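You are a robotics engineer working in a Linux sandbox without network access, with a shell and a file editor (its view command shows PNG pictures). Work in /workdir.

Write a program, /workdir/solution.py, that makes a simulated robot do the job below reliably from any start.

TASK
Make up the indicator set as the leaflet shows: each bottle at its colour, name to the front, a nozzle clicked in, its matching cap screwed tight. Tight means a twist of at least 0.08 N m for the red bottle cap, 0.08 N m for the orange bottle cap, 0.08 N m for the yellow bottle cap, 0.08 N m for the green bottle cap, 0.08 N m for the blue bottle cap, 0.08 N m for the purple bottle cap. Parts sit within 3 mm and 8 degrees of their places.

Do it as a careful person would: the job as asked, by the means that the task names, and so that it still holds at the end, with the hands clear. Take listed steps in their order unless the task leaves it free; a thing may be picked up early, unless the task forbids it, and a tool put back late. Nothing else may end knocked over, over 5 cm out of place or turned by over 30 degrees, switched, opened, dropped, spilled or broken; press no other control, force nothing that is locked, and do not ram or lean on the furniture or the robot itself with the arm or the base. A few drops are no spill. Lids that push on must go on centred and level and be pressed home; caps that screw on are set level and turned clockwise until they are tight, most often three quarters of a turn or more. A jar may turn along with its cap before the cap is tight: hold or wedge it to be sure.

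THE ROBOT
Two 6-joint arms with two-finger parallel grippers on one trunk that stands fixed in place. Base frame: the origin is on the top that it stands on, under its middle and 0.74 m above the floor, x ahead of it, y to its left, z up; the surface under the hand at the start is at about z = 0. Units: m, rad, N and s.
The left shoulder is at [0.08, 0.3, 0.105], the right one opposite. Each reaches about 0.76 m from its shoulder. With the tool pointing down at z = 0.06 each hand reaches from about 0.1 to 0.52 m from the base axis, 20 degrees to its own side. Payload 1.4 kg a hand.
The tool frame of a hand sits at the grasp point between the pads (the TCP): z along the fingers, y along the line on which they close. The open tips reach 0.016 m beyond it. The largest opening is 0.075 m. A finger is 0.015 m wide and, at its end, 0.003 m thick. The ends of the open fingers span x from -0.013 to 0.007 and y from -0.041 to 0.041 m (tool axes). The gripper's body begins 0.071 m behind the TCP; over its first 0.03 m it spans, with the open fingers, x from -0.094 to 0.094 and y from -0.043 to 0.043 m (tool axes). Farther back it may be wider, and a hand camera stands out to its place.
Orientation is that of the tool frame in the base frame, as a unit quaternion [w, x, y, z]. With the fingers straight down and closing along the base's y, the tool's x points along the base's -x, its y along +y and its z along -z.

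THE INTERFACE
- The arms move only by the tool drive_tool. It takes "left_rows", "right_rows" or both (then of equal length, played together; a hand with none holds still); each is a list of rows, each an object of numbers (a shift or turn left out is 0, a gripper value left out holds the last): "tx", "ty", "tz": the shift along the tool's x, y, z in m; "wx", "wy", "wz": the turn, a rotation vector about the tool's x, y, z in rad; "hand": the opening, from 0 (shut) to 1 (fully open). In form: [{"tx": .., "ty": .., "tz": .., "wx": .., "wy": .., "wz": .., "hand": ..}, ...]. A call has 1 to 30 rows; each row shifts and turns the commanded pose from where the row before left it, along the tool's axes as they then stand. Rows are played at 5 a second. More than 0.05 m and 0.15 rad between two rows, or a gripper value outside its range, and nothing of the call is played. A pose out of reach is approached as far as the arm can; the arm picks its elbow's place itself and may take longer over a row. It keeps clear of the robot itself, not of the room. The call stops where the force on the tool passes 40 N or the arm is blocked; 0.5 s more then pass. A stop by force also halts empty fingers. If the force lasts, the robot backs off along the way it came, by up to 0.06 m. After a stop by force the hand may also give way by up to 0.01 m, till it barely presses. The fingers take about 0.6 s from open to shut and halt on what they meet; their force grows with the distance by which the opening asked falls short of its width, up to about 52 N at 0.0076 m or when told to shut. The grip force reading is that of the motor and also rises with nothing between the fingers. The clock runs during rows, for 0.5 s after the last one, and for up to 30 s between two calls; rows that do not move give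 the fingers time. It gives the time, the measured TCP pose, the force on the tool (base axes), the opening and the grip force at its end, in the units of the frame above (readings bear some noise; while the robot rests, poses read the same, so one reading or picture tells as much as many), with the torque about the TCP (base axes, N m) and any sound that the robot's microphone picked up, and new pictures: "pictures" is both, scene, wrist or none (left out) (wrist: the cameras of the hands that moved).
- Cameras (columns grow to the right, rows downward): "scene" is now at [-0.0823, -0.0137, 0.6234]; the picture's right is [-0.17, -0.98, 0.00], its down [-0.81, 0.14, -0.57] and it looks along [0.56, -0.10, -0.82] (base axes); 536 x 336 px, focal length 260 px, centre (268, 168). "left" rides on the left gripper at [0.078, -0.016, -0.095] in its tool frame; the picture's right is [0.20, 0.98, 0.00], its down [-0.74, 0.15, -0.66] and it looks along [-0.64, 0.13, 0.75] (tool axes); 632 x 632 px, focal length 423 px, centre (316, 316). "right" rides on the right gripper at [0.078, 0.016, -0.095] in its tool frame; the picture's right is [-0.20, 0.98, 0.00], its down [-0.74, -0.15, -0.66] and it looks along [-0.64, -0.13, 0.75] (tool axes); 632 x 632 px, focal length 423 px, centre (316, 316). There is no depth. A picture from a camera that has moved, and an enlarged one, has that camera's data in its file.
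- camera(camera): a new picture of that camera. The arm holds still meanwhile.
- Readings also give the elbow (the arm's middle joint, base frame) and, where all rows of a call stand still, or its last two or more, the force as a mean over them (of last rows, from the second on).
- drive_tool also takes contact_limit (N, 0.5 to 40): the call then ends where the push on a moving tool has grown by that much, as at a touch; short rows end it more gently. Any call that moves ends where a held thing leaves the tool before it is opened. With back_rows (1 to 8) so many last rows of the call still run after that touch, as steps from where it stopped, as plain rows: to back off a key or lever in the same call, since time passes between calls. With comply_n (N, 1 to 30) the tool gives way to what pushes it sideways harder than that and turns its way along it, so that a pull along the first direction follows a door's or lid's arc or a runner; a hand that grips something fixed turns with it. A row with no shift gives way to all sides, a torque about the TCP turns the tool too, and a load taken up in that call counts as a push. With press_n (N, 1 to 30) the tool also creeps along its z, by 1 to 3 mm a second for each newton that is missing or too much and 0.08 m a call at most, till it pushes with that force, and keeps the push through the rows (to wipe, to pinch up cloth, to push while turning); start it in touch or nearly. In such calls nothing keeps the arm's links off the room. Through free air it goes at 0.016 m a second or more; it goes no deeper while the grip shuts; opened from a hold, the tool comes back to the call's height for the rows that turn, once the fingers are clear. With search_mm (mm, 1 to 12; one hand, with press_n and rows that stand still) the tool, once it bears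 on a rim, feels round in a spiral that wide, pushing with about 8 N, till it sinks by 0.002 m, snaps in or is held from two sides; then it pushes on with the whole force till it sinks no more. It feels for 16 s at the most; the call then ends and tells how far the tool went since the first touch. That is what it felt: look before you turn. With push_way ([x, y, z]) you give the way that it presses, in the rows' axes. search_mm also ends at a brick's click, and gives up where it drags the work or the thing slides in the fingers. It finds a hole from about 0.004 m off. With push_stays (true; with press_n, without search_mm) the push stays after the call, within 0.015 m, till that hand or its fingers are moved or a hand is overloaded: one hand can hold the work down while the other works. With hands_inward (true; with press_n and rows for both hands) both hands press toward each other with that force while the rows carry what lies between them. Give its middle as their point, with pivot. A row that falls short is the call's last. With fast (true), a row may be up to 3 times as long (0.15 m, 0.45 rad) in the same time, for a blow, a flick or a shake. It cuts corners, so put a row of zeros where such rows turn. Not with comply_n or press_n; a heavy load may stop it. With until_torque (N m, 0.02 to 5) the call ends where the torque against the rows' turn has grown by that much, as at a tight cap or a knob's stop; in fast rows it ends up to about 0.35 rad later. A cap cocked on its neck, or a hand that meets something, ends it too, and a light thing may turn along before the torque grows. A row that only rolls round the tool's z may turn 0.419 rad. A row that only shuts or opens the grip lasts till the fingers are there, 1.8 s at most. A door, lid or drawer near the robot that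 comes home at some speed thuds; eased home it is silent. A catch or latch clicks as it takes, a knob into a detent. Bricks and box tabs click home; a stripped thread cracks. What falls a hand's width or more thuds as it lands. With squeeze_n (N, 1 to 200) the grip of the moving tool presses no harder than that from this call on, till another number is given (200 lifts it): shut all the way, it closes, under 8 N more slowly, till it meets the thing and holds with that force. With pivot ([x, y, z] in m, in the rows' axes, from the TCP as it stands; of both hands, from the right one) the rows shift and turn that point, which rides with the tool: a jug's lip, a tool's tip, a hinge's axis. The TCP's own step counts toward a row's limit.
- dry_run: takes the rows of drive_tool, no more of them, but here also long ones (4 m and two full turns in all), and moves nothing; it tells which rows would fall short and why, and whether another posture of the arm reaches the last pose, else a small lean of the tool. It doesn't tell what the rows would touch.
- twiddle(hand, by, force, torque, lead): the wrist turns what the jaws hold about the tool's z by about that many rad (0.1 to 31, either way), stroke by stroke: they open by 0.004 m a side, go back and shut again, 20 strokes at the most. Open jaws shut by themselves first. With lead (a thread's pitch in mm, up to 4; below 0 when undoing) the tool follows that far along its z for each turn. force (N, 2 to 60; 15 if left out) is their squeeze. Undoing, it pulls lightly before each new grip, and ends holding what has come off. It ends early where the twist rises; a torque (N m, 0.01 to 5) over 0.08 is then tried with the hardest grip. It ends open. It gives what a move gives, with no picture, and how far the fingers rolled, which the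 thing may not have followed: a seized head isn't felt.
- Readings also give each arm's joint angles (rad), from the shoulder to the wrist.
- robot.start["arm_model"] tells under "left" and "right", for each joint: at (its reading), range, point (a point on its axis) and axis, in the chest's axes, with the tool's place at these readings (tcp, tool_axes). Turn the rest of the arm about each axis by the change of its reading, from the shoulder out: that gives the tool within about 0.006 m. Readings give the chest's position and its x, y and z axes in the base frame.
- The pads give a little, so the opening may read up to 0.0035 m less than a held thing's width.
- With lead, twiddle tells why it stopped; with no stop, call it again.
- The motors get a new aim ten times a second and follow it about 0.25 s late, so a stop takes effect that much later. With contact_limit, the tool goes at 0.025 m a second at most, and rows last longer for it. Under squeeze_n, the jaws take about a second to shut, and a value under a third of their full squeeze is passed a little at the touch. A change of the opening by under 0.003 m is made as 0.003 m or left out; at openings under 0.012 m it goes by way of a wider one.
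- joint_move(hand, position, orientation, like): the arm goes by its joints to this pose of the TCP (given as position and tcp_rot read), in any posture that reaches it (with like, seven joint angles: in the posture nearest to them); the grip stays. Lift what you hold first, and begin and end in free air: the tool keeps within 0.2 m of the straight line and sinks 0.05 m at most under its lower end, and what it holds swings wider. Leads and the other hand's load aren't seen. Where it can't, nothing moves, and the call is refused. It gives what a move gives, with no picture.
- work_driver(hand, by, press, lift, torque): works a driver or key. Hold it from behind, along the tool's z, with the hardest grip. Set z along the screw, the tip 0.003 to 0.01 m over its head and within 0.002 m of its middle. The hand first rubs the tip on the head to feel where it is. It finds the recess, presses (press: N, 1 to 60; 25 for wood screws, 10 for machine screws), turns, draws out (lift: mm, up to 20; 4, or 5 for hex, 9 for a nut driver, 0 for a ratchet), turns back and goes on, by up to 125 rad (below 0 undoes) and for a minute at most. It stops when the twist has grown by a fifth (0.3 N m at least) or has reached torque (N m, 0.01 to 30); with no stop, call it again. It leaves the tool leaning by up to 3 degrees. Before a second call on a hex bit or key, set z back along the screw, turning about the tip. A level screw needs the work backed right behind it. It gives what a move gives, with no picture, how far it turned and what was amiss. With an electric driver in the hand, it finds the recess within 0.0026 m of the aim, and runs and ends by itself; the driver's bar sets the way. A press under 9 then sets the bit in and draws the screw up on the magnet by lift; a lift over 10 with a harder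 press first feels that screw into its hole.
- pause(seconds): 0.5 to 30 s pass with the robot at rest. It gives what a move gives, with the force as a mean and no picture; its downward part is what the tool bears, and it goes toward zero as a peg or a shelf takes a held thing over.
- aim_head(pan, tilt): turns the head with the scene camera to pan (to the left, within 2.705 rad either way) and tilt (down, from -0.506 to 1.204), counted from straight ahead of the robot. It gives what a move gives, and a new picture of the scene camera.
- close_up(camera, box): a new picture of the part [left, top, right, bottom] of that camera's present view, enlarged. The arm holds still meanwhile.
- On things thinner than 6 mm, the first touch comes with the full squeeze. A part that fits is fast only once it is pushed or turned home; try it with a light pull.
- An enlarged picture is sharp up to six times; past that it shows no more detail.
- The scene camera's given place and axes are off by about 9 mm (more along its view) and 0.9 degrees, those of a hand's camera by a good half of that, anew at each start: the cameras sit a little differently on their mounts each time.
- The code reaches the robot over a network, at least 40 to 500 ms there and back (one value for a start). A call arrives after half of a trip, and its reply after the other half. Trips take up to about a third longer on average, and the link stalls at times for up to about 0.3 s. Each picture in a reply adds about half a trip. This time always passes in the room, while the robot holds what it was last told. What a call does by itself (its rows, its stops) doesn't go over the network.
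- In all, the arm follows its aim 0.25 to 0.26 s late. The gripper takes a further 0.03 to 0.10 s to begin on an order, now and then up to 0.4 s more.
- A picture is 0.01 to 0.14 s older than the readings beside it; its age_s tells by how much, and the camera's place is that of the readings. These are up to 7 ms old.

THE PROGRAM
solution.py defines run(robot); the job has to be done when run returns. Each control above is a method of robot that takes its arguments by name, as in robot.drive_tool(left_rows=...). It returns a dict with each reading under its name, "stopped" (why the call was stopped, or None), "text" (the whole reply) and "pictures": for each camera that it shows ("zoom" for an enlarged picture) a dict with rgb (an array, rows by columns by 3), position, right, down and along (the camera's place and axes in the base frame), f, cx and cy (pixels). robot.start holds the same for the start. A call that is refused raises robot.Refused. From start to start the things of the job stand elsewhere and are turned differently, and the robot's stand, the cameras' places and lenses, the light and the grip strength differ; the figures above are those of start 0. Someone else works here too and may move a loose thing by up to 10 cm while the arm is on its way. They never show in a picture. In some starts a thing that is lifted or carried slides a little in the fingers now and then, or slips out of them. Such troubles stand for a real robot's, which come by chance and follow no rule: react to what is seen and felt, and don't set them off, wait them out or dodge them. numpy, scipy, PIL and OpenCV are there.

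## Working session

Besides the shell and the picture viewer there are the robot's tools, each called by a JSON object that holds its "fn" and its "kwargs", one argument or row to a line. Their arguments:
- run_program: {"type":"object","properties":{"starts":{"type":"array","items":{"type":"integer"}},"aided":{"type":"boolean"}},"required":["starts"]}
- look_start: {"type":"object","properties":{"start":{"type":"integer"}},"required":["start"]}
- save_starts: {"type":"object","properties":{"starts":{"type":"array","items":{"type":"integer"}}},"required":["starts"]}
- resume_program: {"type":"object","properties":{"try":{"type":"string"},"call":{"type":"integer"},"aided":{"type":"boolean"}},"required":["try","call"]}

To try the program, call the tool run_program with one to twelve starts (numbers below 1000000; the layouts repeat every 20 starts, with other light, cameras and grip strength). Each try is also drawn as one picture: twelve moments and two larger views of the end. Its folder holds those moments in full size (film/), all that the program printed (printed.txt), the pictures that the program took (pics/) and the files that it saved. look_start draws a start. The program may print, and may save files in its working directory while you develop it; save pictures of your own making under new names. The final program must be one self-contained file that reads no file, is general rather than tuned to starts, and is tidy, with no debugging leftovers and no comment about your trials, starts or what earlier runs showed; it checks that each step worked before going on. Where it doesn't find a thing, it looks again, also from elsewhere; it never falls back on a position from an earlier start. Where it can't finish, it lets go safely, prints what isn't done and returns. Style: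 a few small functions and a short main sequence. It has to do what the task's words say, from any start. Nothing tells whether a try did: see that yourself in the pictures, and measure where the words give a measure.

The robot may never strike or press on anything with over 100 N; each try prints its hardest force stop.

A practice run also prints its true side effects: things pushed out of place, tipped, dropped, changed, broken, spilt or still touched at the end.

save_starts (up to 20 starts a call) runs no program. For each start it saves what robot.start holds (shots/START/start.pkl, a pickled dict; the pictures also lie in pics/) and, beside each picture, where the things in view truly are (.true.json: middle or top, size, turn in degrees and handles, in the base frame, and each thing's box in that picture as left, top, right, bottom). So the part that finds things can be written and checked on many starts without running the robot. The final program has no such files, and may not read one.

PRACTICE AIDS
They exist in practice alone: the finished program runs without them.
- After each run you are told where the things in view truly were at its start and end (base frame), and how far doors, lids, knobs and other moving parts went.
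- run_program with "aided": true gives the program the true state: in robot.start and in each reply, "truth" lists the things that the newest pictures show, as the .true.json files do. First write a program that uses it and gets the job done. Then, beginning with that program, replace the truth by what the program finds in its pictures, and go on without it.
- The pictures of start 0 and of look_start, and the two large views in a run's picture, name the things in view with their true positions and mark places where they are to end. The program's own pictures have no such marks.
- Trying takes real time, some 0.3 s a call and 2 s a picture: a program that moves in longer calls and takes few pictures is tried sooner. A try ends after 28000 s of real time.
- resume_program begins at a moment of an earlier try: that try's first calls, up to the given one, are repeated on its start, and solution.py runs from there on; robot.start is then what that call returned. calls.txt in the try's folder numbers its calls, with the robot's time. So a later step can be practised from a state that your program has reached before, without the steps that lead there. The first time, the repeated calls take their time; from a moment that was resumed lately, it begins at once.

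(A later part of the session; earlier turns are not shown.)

```bash
cd /workdir && cat src/e_arm.py
```

```text
# ---------------------------------------------------------------- the arms

class Failure(Exception):
    """A step has not worked out."""


class NoWay(Failure):
    """A move is not possible; nothing has moved."""


RANDOM = np.random.default_rng(0)
OPEN = 0.075
PARKED = np.array([0, -0.1, 1.6, 1.45, 0, 0])
CRUISE = BOTTLE_TOP + 0.012
YAW_PLAY = 0.14 * DEG
# What the readings miss: each joint's zero, the foot's pose, the joints' give per m of lever, the wrist's play.
USUAL_ERRORS = np.r_[np.zeros(10), -0.5 * DEG, 0, [0.028] * 4, [0.15 * DEG] * 2]
ERROR_SPREAD = np.r_[[2.5 * DEG] * 6, 0.015, 0.015, 0.006, [0.4 * DEG] * 3, [0.005] * 4, [0.1 * DEG] * 2]


def sag(side, q, errors):
    """How far the arm's weight turns each joint beyond its reading."""
    *links, hand, _ = arm_frames(side, q)
    middle = at(hand @ shift(0.001, 0, 0.06))
    axes = [F[..., :3, 1] for F in links] + [(hand @ turn(2, -q[..., 5]))[..., :3, 0]]
    levers = np.stack([(np.cross(Z, middle - at(F)) * a).sum(-1) for F, a in zip(links + [hand], axes)], -1)
    angles = np.zeros(q.shape)
    angles[..., 1:5] = errors[12:16] * levers
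    angles[..., 3:5] += errors[16:] * np.tanh(levers[..., 2:] / 0.003)
    return angles


def true_frames(side, q, errors):
    q = q + errors[:6]
    return [twist(errors[6:12]) @ F for F in arm_frames(side, q + sag(side, q, errors))]


def grown(balls):
    """The corners of cubes round the balls (n, 4)."""
    return balls[:, None, :3] + balls[:, None, 3:] * box([-1, 1], [-1, 1], [-1, 1]) / MM


class Arm:
    """One arm: where its tool truly is, what it holds, and its moves."""

    def __init__(self, bench, side):
        self.bench, self.side = bench, side
        self.errors, self.sightings, self.correction = USUAL_ERRORS, [], np.eye(4)
        self.mount = nominal_mount(side)
        self.q, self.play = np.zeros(6), 0.0
        self.load, self.hold = None, None  # the part in the fingers, and its pose in the tool frame
        self.shut = False
        self.shunned = []  # postures in which a step has failed

    def take_readings(self, reply):
        self.reading = shift(*reply[self.side + "_position"])
        self.reading[:3, :3] = Rotation.from_quat(np.roll(reply[self.side + "_tcp_rot"], -1)).as_matrix()
        before, self.q = self.q, inverse(self.side, self.reading)
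        self.play = np.clip(self.play + self.q[0] - before[0], -YAW_PLAY, YAW_PLAY)
        self.opening = reply[self.side + "_gripper_width"]
        if self.load:
            self.load.pose = self.tool @ self.hold

    @property
    def joints(self):
        return self.q - self.play * np.eye(6)[0]

    @property
    def tool(self):
        return self.correction @ true_frames(self.side, self.joints, self.errors)[-1]

    @property
    def doubt(self):
        """How far the tool may be from where it is taken to be."""
        return max(0.045 * 0.6 ** len(self.sightings), 0.003)

    def joints_for(self, T):
        q = inverse(self.side, inv(twist(self.errors[6:12])) @ T)
        return q - self.errors[:6] - sag(self.side, q, self.errors)

    def calibrate(self, tool, covariance):
        """Refit the arm's errors, now that the tool is seen to be at this pose."""
        noise = covariance + spread(0.4, 0.2) ** 2
        self.sightings.append((self.joints, tool, np.linalg.cholesky(inv(noise)).T))
        qs, tools, weights = map(np.array, zip(*self.sightings))

        def misses(x):
            model = true_frames(self.side, qs, USUAL_ERRORS + ERROR_SPREAD * x)[-1]
            return np.r_[(weights @ untwist(inv(tools) @ model)[..., None]).ravel(), x]

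        x = least_squares(misses, (self.errors - USUAL_ERRORS) / ERROR_SPREAD, loss="soft_l1", f_scale=2).x
        self.errors, self.correction = USUAL_ERRORS + ERROR_SPREAD * x, np.eye(4)
        self.correction = tool @ inv(self.tool)
        if self.load:
            self.load.pose = tool @ self.hold

    def balls(self, q, opening, laden=False):
        *links, _, tool = true_frames(self.side, q, self.errors)
        balls = [balls_at(tool, hand_balls(self.side, opening)), link_balls(*links)]
        if laden and self.load:
            balls.append(balls_at(tool @ self.hold, np.array(PART_BALLS[self.load.kind]) * MM))
        return np.concatenate(balls, -2)

    def bodies(self):
        """What this arm hides from the other cameras."""
        hand = box([-98, 105], [-55, 55], [-150, -60]), box([-60, 12], [-55, 55], [-60, 18])
        links = grown(link_balls(*true_frames(self.side, self.q, self.errors)[:3]))
        foot = apply(arm_base(self.side), box([-50, 50], [-50, 50], [0, 140]))
        return [apply(self.tool, part) for part in hand] + [np.vstack([foot, links[0]]), *links]

    def drive(self, poses, opening=None, **options):
        """Play the rows that take the tool, as it is read, through the poses."""
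        poses = np.concatenate([[self.reading], poses])
        steps = untwist(inv(poses[:-1]) @ poses[1:]).round(6).tolist()
        rows = [dict(zip(("tx", "ty", "tz", "wx", "wy", "wz"), step)) for step in steps]
        if opening is not None and not self.load:
            rows[0]["hand"], self.shut = min(opening / OPEN, 1), opening == 0
        reply = self.bench.call("drive_tool", **{self.side + "_rows": rows}, **options)
        if self.load and self.opening < 2 * MM:
            part, self.load = self.load, None
            part.lose()
            raise Failure(f"the {part} has slipped out of the fingers")
        return reply

    def rest(self, rows=1, **options):
        return self.drive([self.reading] * rows, **options)

    def swing(self, goal, opening=None):
        """Move the joints evenly to the goal."""
        rows = np.inf
        while rows > 30:
            path = forward(self.side, np.linspace(self.q, goal, 21))
            steps = np.linalg.norm(untwist(inv(path[:-1]) @ path[1:]).reshape(-1, 2, 3), axis=2)
            rows = int(20 * (steps / [0.04, 0.14]).max()) + 1
            reply = self.drive(forward(self.side, np.linspace(self.q, goal, rows + 1)[1:31]), opening)
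            if reply["stopped"] or "robot's body" in reply["text"]:
                raise Failure(f"the {self.side} arm was stopped on its way")

    def reading_for(self, T):
        """What is read with the tool at the true pose T."""
        q = self.q + self.joints_for(T) - self.joints_for(self.tool)
        return forward(self.side, q) if np.isfinite(q).all() else self.reading @ inv(self.tool) @ T

    def slide(self, T, speed=0.1, **options):
        """Move the tool straight to the true pose T."""
        d = untwist(inv(self.reading) @ self.reading_for(T))
        rows = min(int(max(np.linalg.norm(d[:3]) / (0.2 * speed), np.linalg.norm(d[3:]) / 0.1)) + 1, 30)
        return self.drive([self.reading @ twist(d * (k + 1) / rows) for k in range(rows)], **options)

    def settle(self, T, tolerance):
        """Bring the tool to T against the joints' friction, but not against what may be in the way."""
        told = at(self.tool)
        for _ in range(6):
            miss, off = untwist(inv(self.tool) @ T), at(T) - at(self.tool)
            there = np.linalg.norm(off * [1, 1, 0.6]) < tolerance and np.linalg.norm(miss[3:]) < 1.2 * DEG
            if there or np.linalg.norm(told - at(self.tool)) > 0.009:
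                return
            told = told + 0.85 * off
            self.slide(self.tool @ twist(0.85 * miss))

    def pressing(self, force):
        """The options of a call that pushes straight down with this force."""
        way = unit(at(inv(self.reading) @ self.reading_for(shift(z=-0.005) @ self.tool)))
        return dict(press_n=force, push_way=way.round(4).tolist())

    def own_gaps(self, q, opening):
        """For each posture, the gap between the hand and its own upper arm."""
        shoulder, *_, tool = arm_frames(self.side, q)
        hand = balls_at(inv(shoulder) @ tool, hand_balls(self.side, opening + 0.024))
        return (np.minimum(np.linalg.norm(np.minimum(hand[..., :3], [1, 1, 0]), axis=-1) - 0.02,
                           np.linalg.norm(hand[..., :3], axis=-1) - 0.034) - hand[..., 3]).min(-1)

    def gaps(self, q, opening, obstacles, enough=0.05, laden=False):
        return np.minimum(clearance(self.balls(q, opening, laden), obstacles, enough), self.own_gaps(q, opening))

    def is_clear(self, route, opening, obstacles, margin, height):
        """Whether a route of postures keeps its distance, and stays above the height away from its ends."""
        path = np.vstack([np.linspace(a, b, int(abs(b - a).max() / 0.04) + 2) for a, b in zip(route, route[1:])])
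        reach = np.linalg.norm(at(inv(arm_base(self.side)) @ arm_frames(self.side, path)[3])[:, :2], axis=1)
        if reach.min() < min(0.1, reach[0], reach[-1]) - 0.01:  # over the arm's foot, the tool's pose fixes no yaw
            return False
        balls = self.balls(path, opening, laden=True)
        lowest, place = (balls[..., 2] - balls[..., 3]).min(1), balls[:, 0, :2]
        floor = np.min([lowest[i] - 0.008 + 0.7 * np.linalg.norm(place - place[i], axis=1) for i in (0, -1)], 0)
        if (lowest < np.minimum(floor, height)).any():
            return False
        gaps = self.gaps(path, opening, obstacles, laden=True)
        return gaps.min() > min(margin, gaps[0] - MM, gaps[-1] - MM)

    def routes(self, goal, count=700):
        """Routes to the goal by way of higher postures, the shortest first."""
        ends = np.array([self.q, goal])
        high = np.where([1, 0, 0, 0, 0, 1], ends, PARKED + [0, 0, -0.25, 0, 0, 0])
        high = high + (high[::-1] - high) * RANDOM.uniform(0, 1, (count, 2, 6)) ** 3
        vias = ends + (high - ends) * RANDOM.uniform(0, 1, (count, 2, 1)) ** 1.5
        scatter = RANDOM.normal(0, 0.05, vias.shape) * RANDOM.choice([1, 1, 5], (count, 1, 1))
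        vias = np.clip(vias + scatter, JOINT_LOW + 0.05, JOINT_HIGH - 0.05)
        routes = [ends] + [np.insert(ends, 1, via if k % 3 == 2 else via[k % 3], 0) for k, via in enumerate(vias)]
        return sorted(routes, key=lambda r: np.linalg.norm(np.diff(r, axis=0), axis=1).sum() + 0.3 * len(r))

    def travel(self, goal, opening=None):
        """Go to the posture goal through free air, once the other arm is parked."""
        for other in self.bench.arms:
            if other is not self and goal is not PARKED:
                other.park()
        obstacles, width = self.bench.obstacles(self), max(self.opening, opening or 0)
        standards = [(0.01, CRUISE), (0.005, 0.03)][:2 if self.load else 1]
        route = next((route for margin, height in standards for route in self.routes(goal)
                      if self.is_clear(route, width, obstacles, margin + self.doubt, height)), None)
        if route is None:
            raise NoWay(f"there is no clear way for the {self.side} arm")
        self.correction = np.eye(4)
        for posture in route[1:]:
            self.swing(posture, opening)

    def park(self):
        if abs(self.q - PARKED).max() > 0.1:
            self.travel(PARKED)

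    def effort(self, tools, opening, obstacles, margin):
        """How awkward each of the tool poses is; infinite out of reach or within the margin of anything."""
        cost = np.full(tools.shape[:-2], np.inf)
        slant = np.pi - lean(tools)
        possible = (slant < 63 * DEG) & (abs(tools[..., 2, 1]) < 0.12)
        q = self.joints_for(tools[possible])
        room, gaps, crowding = joint_room(q), np.zeros(len(q)), np.zeros(len(q))
        reserve = min(margin, 0.008)
        reached = (room > 0.02 + 6 * reserve) & (q[:, 2] > JOINT_LOW[2] + 35 * reserve)
        gaps[reached] = self.gaps(q[reached], opening, obstacles, margin + 0.012)
        folded = (gaps > margin) & (q[:, 2] > 2)
        crowding[folded] = np.maximum(0.024 - self.own_gaps(q[folded], opening), 0)
        terms = slant[possible] * (0.7 + slant[possible]) + 3 * np.maximum(0.2 - room, 0) + 0.1 * abs(q[:, 5]) \
            + 0.4 * q[:, 1] + 3 * np.maximum(0.9 - q[:, 2], 0) + 60 * (margin + 0.012 - gaps) + 100 * crowding \
            + sum(ramp(-np.linalg.norm(q - posture, axis=1), -0.6, -0.3) for posture in self.shunned)
        cost[possible] = np.where(gaps > margin, terms, np.inf)
        return cost

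    def look(self):
        """A view from this hand's camera; where it shows the rack, the arm is calibrated on it."""
        picture = self.rest(pictures="wrist")["pictures"][self.side]
        hidden = [apply(self.tool, piece.corners) for piece in finger_pieces(self.opening)]
        hidden.append(apply(self.tool, box([-100, 16], [-55, 55], [-100, -63])))
        hidden += [body for arm in self.bench.arms if arm is not self for body in arm.bodies()]
        view = View(picture, self.tool @ self.mount).without(hidden, 4)
        self.bench.sight_rack(self, view)
        view.pose = self.tool @ self.mount
        return view

    def viewpoints(self, point, distances=(0.22, 0.26, 0.3)):
        """Tool poses from which the camera sees the point past the fingers, with their costs."""
        bearing, slant, distance = np.reshape(np.meshgrid(np.arange(24) * 15 * DEG, np.arange(-1, 4) * 10 * DEG,
                                                          distances), (3, -1))
        aimed = at(self.mount) + distance[:, None] * [-np.sin(28 * DEG), 0, np.cos(28 * DEG)]
        tools = shift(*point) @ turn(2, bearing) @ turn(1, -slant) @ DOWN @ shift(*-aimed.T)
        cost = self.effort(tools, OPEN, self.bench.obstacles(self), 0.012 + self.doubt)
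        return tools, np.where(at(tools)[:, 2] > CRUISE + 0.025 + self.doubt, cost, np.inf)
```

```bash
cd /workdir && cat src/f_bench.py src/g_look.py
```

```text
# ---------------------------------------------------------------- the bench and the things on it

@dataclass(eq=False)
class Thing:
    kind: str
    colour: str = None
    pose: np.ndarray = None  # None while its place is not known
    last_seen: np.ndarray = None
    sharpness: float = 0.0  # pixels per m in the picture that gave the pose
    placed: bool = False  # at its place in the set
    done: bool = False  # and there for good: clicked in or screwed tight
    tries: int = 0
    turned: float = 0.0  # how far a cap has been screwed on
    searched: bool = False  # looked for everywhere in vain
    faces: np.ndarray = field(default_factory=lambda: np.zeros(4))  # the evidence for a bottle's name on each

    def __str__(self):
        return " ".join(filter(None, (self.colour, self.kind)))

    @property
    def may_have_fallen(self):
        return self.kind in WIDTH and self.last_seen is not None

    def lose(self):
        if self.pose is not None:
            self.last_seen, self.pose, self.searched = at(self.pose) * [1, 1, 0], None, False
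        self.placed = self.done = False

    def weigh_faces(self, evidence):
        """Take in more evidence for a bottle's name on each face, and turn its pose to suit the likeliest."""
        faces = 0.7 * self.faces + evidence
        self.pose, self.faces = self.pose @ turn(2, faces.argmax() * np.pi / 2), np.roll(faces, -faces.argmax())

    def pieces(self, sunk=False):
        return shape(self.kind, self.colour)[sunk and self.kind in ("bottle", "nozzle"):]

    def bodies(self):
        if self.kind == "rack":
            return [apply(self.pose, box([-50, 28], [-198, 198], [0, 22]))]
        return [apply(self.pose, piece.corners) for piece in self.pieces()]

    def middle(self, pose=None):
        return at((self.pose if pose is None else pose) @ shift(z=HEIGHT.get(self.kind, 0) / 2))


def standing(T):
    return lean(T) < 45 * DEG


def is_sunk(T):
    """Whether a part at T stands in a hole."""
    return bool(standing(T) and T[2, 3] > 2 * MM)


def lying(kind, x, y, bearing):
    """The pose of a part on its side, with its middle over (x, y)."""
    return shift(x, y, WIDTH[kind] / 2) @ turn(2, bearing) @ turn(1, np.pi / 2) @ shift(z=-HEIGHT[kind] / 2)


def attitudes(thing):
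    """The poses in which a thing may rest round the origin, in groups: upright, on its side and, after a fall,
    a cap upside down or a bottle on one of its blunt edges."""
    bearings = np.arange(0, 360, {"block": 4, "bottle": 15}.get(thing.kind, 20)) * DEG
    groups = [turn(2, bearings[:{"block": 45, "bottle": 6}.get(thing.kind, 1)])]
    if thing.kind in WIDTH:
        groups.append(lying(thing.kind, 0, 0, bearings))
    if thing.kind == "cap" and thing.may_have_fallen:
        groups.append(shift(z=[HEIGHT["cap"]]) @ DOWN)
    if thing.kind == "bottle" and thing.may_have_fallen:
        groups.append(shift(z=0.0045) @ groups[1] @ turn(2, np.pi / 4))
    return groups


def blobs(view, thing):
    """The points of the table over which the view shows a patch of the thing's colour, the plainest first."""
    image = view.feature(max(thing.pieces(), key=lambda piece: piece.weight).feature)
    if thing.kind == "nozzle":
        size = int(0.03 * view.f / view.pose[2, 3]) | 1
        image = cv2.morphologyEx(image, cv2.MORPH_TOPHAT, np.ones((size, size))) / 2
    mask = cv2.morphologyEx(((image > 0.5) * view.open).astype(np.uint8), cv2.MORPH_OPEN, np.ones((3, 3)))
    _, labels, stats, centres = cv2.connectedComponentsWithStats(mask)
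    points = view.on_level(centres[1:], min(HEIGHT.get(thing.kind, 0.03) / 2, 0.035))
    areas = stats[1:, 4] * (np.linalg.norm(points - at(view.pose), axis=1) / view.f) ** 2
    strengths = np.bincount(labels.ravel(), image.ravel())[1:] / stats[1:, 4]
    least = {"block": 2000, "nozzle": 60}.get(thing.kind, 150) * MM ** 2
    return [points[i] for i in np.argsort(-np.minimum(areas, 3 * least) * strengths)
            if areas[i] > least and view.pixels_per_m(shift(*points[i])) > 800]


def on_faces(view, T, heights):
    """For each face of a bottle at T, the pixels at these heights (mm) that the view shows well."""
    for F in T @ turn(2, np.arange(4) * np.pi / 2):
        points = apply(F, box([-16], np.linspace(-9, 9, 7), heights))
        facing = unit(at(view.pose) - points.mean(0)) @ -F[:3, 0]
        uv = view.project(points)
        yield uv[(sample(view.open, uv) > 0.99) & (facing > max(0.2, 300 / view.pixels_per_m(F)))]


def read_faces(view, T):
    """For each face of a bottle at T: above 0 where the view shows the name on it, below where it shows none."""
    pale = [sample(view.feature("hsv"), uv)[:, 1] < 0.33 for uv in on_faces(view, T, np.linspace(28, 43, 6))]
    return np.array([np.clip((p.mean() - 0.35) / 0.3, -1, 1) * len(p) / 42 if len(p) > 20 else 0 for p in pale])


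def wears(view, T, colour):
    """Whether a bottle at T shows a sleeve of this colour."""
    uv = np.vstack(list(on_faces(view, T, [21, 23, 30, 36, 42, 48])))
    vivid = sample(view.feature("hsv"), uv)[:, 1] > 0.33
    return vivid.sum() > 4 and sample(view.feature(colour), uv[vivid]).mean() > 0.5


class Bench:
    """The robot, and what is known of the things before it."""

    def __init__(self, robot):
        self.robot = robot
        self.arms = [Arm(self, side) for side in SIDE]
        for arm in self.arms:
            arm.take_readings(robot.start)
        self.rack, self.leaflet, self.block = Thing("rack", done=True), Thing("leaflet"), Thing("block")
        self.bottles = [Thing("bottle", colour) for colour in COLOURS]
        self.caps = [Thing("cap", colour) for colour in COLOURS]
        self.nozzles = [Thing("nozzle") for _ in COLOURS]
        self.parts = self.bottles + self.caps + self.nozzles
        self.things = [self.rack, self.leaflet, self.block] + self.parts
        self.overview, self.head_correction = robot.start["pictures"]["scene"], np.eye(4)
        self.block_shift = np.zeros(3)  # how far the robot has slid the block
        self.clicks = 0

    def call(self, control, **arguments):
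        try:
            reply = getattr(self.robot, control)(**arguments)
        except self.robot.Refused as refusal:
            raise Failure(f"the robot refused a call: {refusal}") from refusal
        if "left_position" in reply:
            for arm in self.arms:
                arm.take_readings(reply)
        self.clicks += any(sound in str(reply.get("heard")) for sound in ("snap", "click"))
        return reply

    def loose(self):
        held = [arm.load for arm in self.arms]
        return [thing for thing in [self.block] + self.parts if not thing.placed and thing not in held]

    def obstacles(self, arm, besides=None):
        """What is in the way of an arm. To get at a part that has given trouble, it may go nearer to the stand."""
        held = [other.load for other in self.arms]
        stand = twist(sum(other.errors[6:12] for other in self.arms) / 2)
        stand = shift(-0.005 * min(besides.tries if besides else 0, 2)) @ stand
        return [(t.kind, t.pose) for t in self.things if t.pose is not None and t is not besides and t not in held] \
            + [("pole", stand)] + [("arm foot", stand @ arm_base(side)) for side in SIDE] \
            + [("parked arm", stand @ arm_base(other.side)) for other in self.arms if arm not in (other, None)]

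    def place(self, kind, i):
        """Where a part is to end, at the rack's i-th colour."""
        return self.rack.pose @ shift(0, (2.5 - i) * SOCKET_PITCH, SOCKET_FLOOR + SEAT[kind])

    def seats(self, kind):
        """The poses in which a loose part may sit in a hole or on a neck."""
        free = [i for i in range(6) if kind in WIDTH and self.bottles[i].placed != (kind == "bottle")]
        seats = [self.place(kind, i) @ shift(z=RESTING[kind]) for i in free]
        if kind == "nozzle" and self.block.pose is not None:
            seats[:0] = self.block.pose @ shift(0, (2.5 - np.arange(6)) * HOLE_PITCH, BLOCK_TOP - STEM)
        return seats

    def on_bench(self, point):
        x, y, _ = at(inv(self.rack.pose) @ shift(*point))
        return point[0] > 0.03 and x < 0.45 and abs(y) < 0.6

    def tops(self, point, reach=0.0):
        """The heights of the tops within reach of a point: the table's, the block's, the rack's."""
        ball = np.array([[*point[:2], 0, 0]])
        return [0] + [top for slab, top in ((self.block, BLOCK_TOP), (self.rack, RACK_TOP)) if slab.pose is not None
                      and clearance(ball, [(slab.kind, slab.pose)], table=False) <= reach]

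    def head_view(self, picture):
        view = View(picture, picture_pose(picture) @ self.head_correction)
        return view.without([body for arm in self.arms for body in arm.bodies()])

    def view_of(self, thing, T, view):
        """The view without what stands before this thing at T."""
        eye, middle = at(view.pose), thing.middle(T)
        far = np.linalg.norm(middle - eye) - 0.006 if thing.kind in WIDTH else np.inf
        before = [part for part in self.parts if part.pose is not None and np.linalg.norm(part.middle() - eye) < far]
        ahead = np.array([[[*middle[:2], 0, 0]], [[*(middle + 5 * MM * unit(eye - middle))[:2], 0, 0]]])
        for slab in (self.rack, self.block):
            if slab.pose is not None and T[2, 3] < 0.02:
                gaps = clearance(ahead, [(slab.kind, slab.pose)], 0.1, table=False)
                before += [slab] * int(0 < gaps[1] < gaps[0])
        return view.without([body for other in before if other is not thing for body in other.bodies()])

    def sight_rack(self, arm, view):
        """Calibrate an arm on the rack, if its camera's view shows enough of it."""
        pieces, T, doubt, tool = self.rack.pieces(), self.rack.pose, arm.doubt, arm.tool
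        view = self.view_of(self.rack, T, view)
        tags = view.project(apply(T, np.array([piece.corners.mean(0) for piece in pieces[:6]])))
        if sample(view.open, tags).sum() < 1.5 or view.pixels_per_m(T) < 900:
            return
        shifts, turns = doubt / MM / 2, doubt / MM / 8
        if doubt > 0.004:
            poses = [T @ turn(2, a * turns * DEG) @ shift(z=z * doubt) for a in np.linspace(-1.5, 1.5, 7)
                     for z in (-0.4, 0, 0.4)]
            T, _ = search(pieces[:6], poses, view, doubt * 1.3, 0.004)
            T = fit(pieces[:6], T, [view], spread_in(tool, T, 8, 4), 8 * MM).pose
            shifts, turns = 8, 4
        found = fit(pieces, T, [view], spread_in(tool, T, shifts, turns), 3 * MM)
        if found.score > 0.55 and found.shown > 0.12:
            S = spread(shifts, turns)
            arm.calibrate(self.rack.pose @ inv(found.pose) @ tool, S @ inv(found.information + np.eye(6)) @ S)

    def trace(self, thing, view, poses, radius, pieces=None):
        """Fit a thing that rests in one of the poses, within the radius. The camera's height may be off."""
        view, pieces = self.view_of(thing, poses[0], view), pieces or thing.pieces(is_sunk(poses[0]))
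        step = np.clip(radius / 5, 1.5 * MM, 3 * MM if thing.kind == "nozzle" else 5 * MM)
        T, _ = search(pieces, poses, view, radius, step)
        middle = thing.middle(T)
        sight = (middle - at(view.pose)) / (middle - at(view.pose))[2]
        if view.pixels_per_m(T) > 1800:
            T, _ = search(pieces, shift(*np.outer(sight, [0, -0.005, 0.005])) @ T, view, 1.5 * step, step / 2)
        frame = shift(*thing.middle(T)) @ turn(2, heading(T[:3, 2]))
        found = fit(pieces, T, [view], spread_in(frame, T, [5, 5, 3], [0, 0, 12]), 1.5 * step)
        if thing.may_have_fallen and thing.kind != "nozzle" and abs(T[2, 2]) < 0.7 and found.score < 0.85:
            propped = fit(pieces, found.pose, [view], spread_in(frame, found.pose, [5, 5, 5], [0, 15, 12]), 8 * MM)
            found = propped if propped.score > found.score + 0.12 else found
        found.pose = shift(*sight * (middle - thing.middle(found.pose))[2]) @ found.pose
        return found

    def note(self, thing, view, found):
        """Take over a fitted pose, unless a much sharper picture has given nearly the same."""
        sharpness = view.pixels_per_m(found.pose) * found.shown
        moved = np.inf if thing.pose is None else apart(thing.pose, found.pose)
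        if moved > 0.02:
            thing.faces = np.zeros(4)
        if moved > 0.008 or sharpness > 0.7 * thing.sharpness:
            thing.pose, thing.sharpness = found.pose, sharpness
        if thing.kind == "bottle":
            thing.weigh_faces(read_faces(self.view_of(thing, found.pose, view), found.pose))
        for other in self.loose():
            if other.pose is not None and other is not thing and self.block not in (thing, other) \
                    and np.linalg.norm((other.middle() - thing.middle())[:2]) < WIDTH[thing.kind] * 0.75:
                other.lose()

    def confirm(self, thing, view):
        """Whether the view shows the thing at its place. One that plainly is not there is lost."""
        if thing.pose is None or view.pixels_per_m(thing.pose) < 800 \
                or not sample(view.open, view.project(np.vstack(thing.bodies() + [thing.middle()]))).any():
            return False
        if thing is self.block:  # its long edges would leave a search free to slide it
            found = fit(thing.pieces(), thing.pose, [self.view_of(thing, thing.pose, view)],
                        spread([4, 4, 0], [0, 0, 2]), 8 * MM)
        else:
            found = self.trace(thing, view, [thing.pose], 0.012)
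        if thing.kind == "nozzle" and 0.35 < found.score < 0.6:  # in the hand's shadow it is partly the darker
            shaded = self.trace(thing, view, [found.pose], 0.004, shape("nozzle", "shaded")[is_sunk(found.pose):])
            found = shaded if shaded.score > 0.65 else found
        if found.score > 0.7 - 0.22 * found.shown and found.shown > 0.4:
            self.note(thing, view, found)
            return True
        if found.score < 0.35 and found.shown > 0.8 and view.pixels_per_m(thing.pose) > 0.6 * thing.sharpness:
            thing.lose()
        return False

    def spots(self, thing, view, known):
        """The points of the table over which the view shows the thing's colour, clear of the known things.
        For a part that may have fallen, the tops of the rack and the block are looked over as well."""
        covers = [[body for t in known for body in t.bodies()]]
        if thing.may_have_fallen:
            covers.append([body for t in known if t not in (self.rack, self.block) for body in t.bodies()]
                          + [apply(self.rack.pose, tag.corners) for tag in self.rack.pieces()[:6]])
        spots = []
        for cover in covers:
            spots += [spot for spot in blobs(view.without(cover, 5), thing) if self.on_bench(spot)
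                      and (thing.pose is None or np.linalg.norm(spot - thing.middle()) < 0.15)
                      and all(np.linalg.norm(spot - other) > 0.005 for other in spots)][:4]
        return spots

    def fits_at(self, thing, view, spot):
        """Fits of a part that is seen over a spot of the table, in each attitude and on each top it may rest on."""
        radius, sight = 0.024 if thing.kind == "bottle" else 0.012, spot - at(view.pose)
        for top in (0, BLOCK_TOP, RACK_TOP)[:3 if thing.may_have_fallen else 1]:
            point = spot + sight * top / sight[2]
            for poses in attitudes(thing) * (top in self.tops(point, radius + 0.008)):
                found = self.trace(thing, view, shift(*point[:2], top) @ poses, radius)
                under, near = (self.tops(thing.middle(found.pose), reach) for reach in (0, 0.008))
                if thing.kind == "nozzle" and thing.may_have_fallen and RACK_TOP in near and found.score < 0.88:
                    continue  # the rack is white, too
                if top in near and top >= max(under):
                    yield found

    def block_fits_at(self, view, spot):
        """The fit of the block that is seen over a spot. Its long edges leave it free to slide: an end has to show."""
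        found = self.trace(self.block, view, shift(*spot[:2]) @ attitudes(self.block)[0], 0.05)
        found = self.trace(self.block, view, found.pose @ shift(y=np.arange(-0.12, 0.121, 0.008)), 0.005)
        ends = view.project(apply(found.pose, box([-10, 0, 10], [-140, 140], [16])))
        return [found] * bool(sample(self.view_of(self.block, found.pose, view).open, ends).sum() > 1.5)

    def detect(self, thing, view):
        """Look for a thing wherever the view shows nothing known that is as large as it."""
        def is_free(T):
            return all(t.kind != thing.kind or np.linalg.norm(t.middle() - thing.middle(T)) > 0.013 for t in known)

        def is_sound(found):
            return found.score > (0.8 if thing.kind == "cap" else 0.68) and found.shown > 0.45 \
                and found.score * found.shown > 0.42 and is_free(found.pose) \
                and (thing.kind != "bottle" or wears(view, found.pose, thing.colour))

        def merit(found):  # what lies low is the likelier
            return found.score + 0.3 * found.shown - 2 * found.pose[2, 3]

        known = [t for t in self.things if t is not thing and t.pose is not None
                 and (t.placed or WIDTH.get(t.kind, 1) >= WIDTH.get(thing.kind, 1))]
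        seated = ([self.trace(thing, view, [T], 0.004)] for T in self.seats(thing.kind)
                  if is_free(T) and view.pixels_per_m(T) > 800)
        loose = (self.block_fits_at(view, spot) if thing is self.block else self.fits_at(thing, view, spot)
                 for spot in self.spots(thing, view, known))
        for fits in itertools.chain(seated, loose):
            found = max(filter(is_sound, fits), key=merit, default=None)
            if found:
                thing.lose()
                self.note(thing, view, found)
                return True
        return False

    def observe(self, view):
        """Bring the loose things' places up to date. Gives those that the view shows."""
        seen = [thing for thing in self.loose() if self.confirm(thing, view)]
        for thing in self.loose():
            if thing not in seen and (thing.pose is None or thing.kind != "nozzle"):
                if self.detect(thing, view):
                    seen.append(thing)
                elif thing.kind == "nozzle":
                    break
        return [thing for thing in seen if thing.pose is not None]


# ---------------------------------------------------------------- looking round

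def look_from(arm, tools, costs):
    """Look from the cheapest of the tool poses that the arm can get to."""
    for i in np.argsort(costs)[:4]:
        if np.isfinite(costs[i]):
            with suppress(NoWay):
                arm.travel(arm.joints_for(tools[i]), OPEN)
                return arm.look()
    raise NoWay(f"the {arm.side} arm finds no place to look from")


def look_at(bench, point, liking=lambda eyes: RANDOM.uniform(0, 0.6, len(eyes))):
    """Look at a point with the better placed hand; liking rates the ways from the point to the camera."""
    offers = []
    for arm in bench.arms:
        tools, costs = arm.viewpoints(point)
        eyes = at(tools @ arm.mount) - point
        way = np.linalg.norm(arm.joints_for(tools) - arm.q, axis=1)
        costs = costs + 3 * np.linalg.norm(eyes, axis=1) + 0.2 * np.nan_to_num(way) - liking(unit(eyes))
        offers.append((arm, tools, costs + RANDOM.uniform(0, 0.1, len(costs))))
    return look_from(*min(offers, key=lambda offer: offer[2].min()))


def zoom_on(bench, corners):
    """An enlarged view of the scene camera that takes in the corners; None if they are out of its picture."""
    for arm in bench.arms:
        arm.park()
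    size = np.array(bench.overview["rgb"].shape[1::-1])
    uv = View(bench.overview, picture_pose(bench.overview) @ bench.head_correction).project(corners)
    low, high = np.clip(uv.min(0), 0, size).astype(int), np.clip(uv.max(0), 0, size).astype(int)
    if (high - low).min() > 20:
        reply = bench.call("close_up", camera="scene", box=[*low.tolist(), *high.tolist()])
        return bench.head_view(reply["pictures"]["zoom"])


def views_of_bench(bench, likely_place):
    """Views over the whole bench, nearest to the likely place first: from the head, then twice from the hands."""
    def nearest_first(xs, ys):
        spots = [at(bench.rack.pose @ shift(x, y)) for x in xs for y in ys]
        while spots:
            yield spots.pop(np.argmin([np.linalg.norm(spot - likely_place()) for spot in spots]))

    for spot in nearest_first((-0.08, 0.13), (-0.3, 0, 0.3)):
        view = zoom_on(bench, spot + box([-130, 130], [-175, 175], [0, 60]))
        if view:
            yield view
    for _ in range(2):
        for spot in nearest_first((-0.1, 0.04, 0.18), np.arange(-0.45, 0.46, 0.15)):
            with suppress(NoWay):
                yield look_at(bench, spot)


def survey(bench):
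    """Look round until the places of all loose things are known, or there is nowhere left to look."""
    def missing():
        return [thing for thing in bench.loose() if thing.pose is None and not thing.searched]

    def likely_place():
        thing = missing()[0]
        side = {"bottle": 0.35, "cap": -0.4}.get(thing.kind, 0)
        return at(bench.rack.pose @ shift(0.05, side)) if thing.last_seen is None else thing.last_seen

    for _ in range(2):
        if missing() and missing()[0].last_seen is not None:
            with suppress(NoWay):
                bench.observe(look_at(bench, likely_place()))
    views = views_of_bench(bench, likely_place)
    while missing() and (view := next(views, None)):
        bench.observe(view)
    for thing in missing():
        thing.searched = True


def find_rack(bench):
    """Find the rack with the scene camera, turning the head if need be, and correct that camera's pose on it."""
    pieces = bench.rack.pieces()
    for pan in (0, 0.35, -0.35, None):
        view = View(bench.overview, picture_pose(bench.overview))
        T, _ = search(pieces[:6], [shift(0.25, -0.05) @ turn(2, a * DEG) for a in range(-8, 9, 4)], view, 0.22, 0.007)
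        T = fit(pieces[:6], T, [view], spread([10, 10, 0], [0, 0, 3]), 10 * MM).pose
        found = fit(pieces, T, [view], spread_in(view.pose, T, 6, 0.6), 4 * MM)
        if found.score > 0.6:
            bench.rack.pose, bench.head_correction = T, inv(view.pose) @ T @ inv(found.pose) @ view.pose
            return
        if pan is not None:
            bench.overview = bench.call("aim_head", pan=pan, tilt=0.95)["pictures"]["scene"]
    raise Failure("the rack is not to be seen")


def find_leaflet(bench):
    """Find the leaflet, for the arms to keep clear of. Where its foot meets the table tells how far off it is."""
    view, pieces = bench.head_view(bench.overview), bench.leaflet.pieces()
    poses = [bench.rack.pose @ shift(0.2, y) @ turn(2, a * DEG) for a in range(-20, 21, 4) for y in (-0.1, 0.1)]
    T, _ = search(pieces, shift(z=0.006) @ poses @ LEAFLET_LEAN, view, 0.13, 0.008)
    sight = unit(at(T @ shift(z=0.15)) - at(view.pose))
    poses = [shift(*at(T) + sight * farther * MM) @ turn(2, heading(T[:, 0]) + a * DEG) @ LEAFLET_LEAN
             for a in range(-4, 5, 2) for farther in range(-40, 21, 10)]
    T, _ = search(pieces, poses, view, 0.015, 0.003)
    T = fit(pieces, T, [view], spread_in(shift(*at(T)), T, 10, [0, 1, 3]), 10 * MM).pose
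    bench.leaflet.pose = shift(*view.on_level(view.project(at(T)), 0) - at(T)) @ T


def find_mount(arm):
    """Raise an arm to its parked posture, and learn where its camera sits from the fingers in its pictures."""
    pictures = [arm.bench.robot.start["pictures"][arm.side]]
    arm.swing(np.minimum(arm.q + [0, -0.1, 0, 0.1, 0, 0], JOINT_HIGH - 0.05))
    for roll in (0, 0.8, -0.8):
        arm.swing(PARKED + [0, 0, 0, 0, 0, roll], OPEN)
        pictures.append(arm.rest(pictures="wrist")["pictures"][arm.side])
        found = fit_mount(arm.side, pictures[-2:], arm.opening)
        if found.score > 0.6:
            arm.mount = found.pose
            return
    raise Failure(f"the {arm.side} hand's camera does not see its fingers")


def calibrate(bench, arm):
    """Learn what an arm's readings miss, from views of the rack."""
    near = min((at(bench.place("bottle", i)) for i in range(1, 5)), key=lambda p: abs(p[1] - 0.08 * SIDE[arm.side]))
    for roll, slant, along in [(0, 10, 0), (50, 0, 0), (95, 15, 0), (10, 30, 0.1), (-50, 0, 0), (-95, 15, 0.03),
                               (-20, 0, 0.05), (30, 20, 0), (0, 0, 0), (-40, 20, 0), (70, 10, 0.05)]:
        tools, costs = arm.viewpoints(near - [0.02, along * SIDE[arm.side], -0.02])
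        off = abs(arm.joints_for(tools)[:, 5] - roll * DEG) + abs(np.pi - lean(tools) - slant * DEG)
        with suppress(NoWay):
            look_from(arm, tools, 0.3 * costs + np.nan_to_num(off))
        if len(arm.sightings) >= 7:
            break
    if len(arm.sightings) < 4:
        raise Failure(f"the {arm.side} hand's camera does not see the rack well enough")


def get_ready(bench):
    find_rack(bench)
    find_leaflet(bench)
    for arm in bench.arms:
        find_mount(arm)
    for view in itertools.islice(views_of_bench(bench, lambda: at(bench.rack.pose)), 6):
        bench.observe(view)
    for arm in bench.arms[::-1]:
        calibrate(bench, arm)
```

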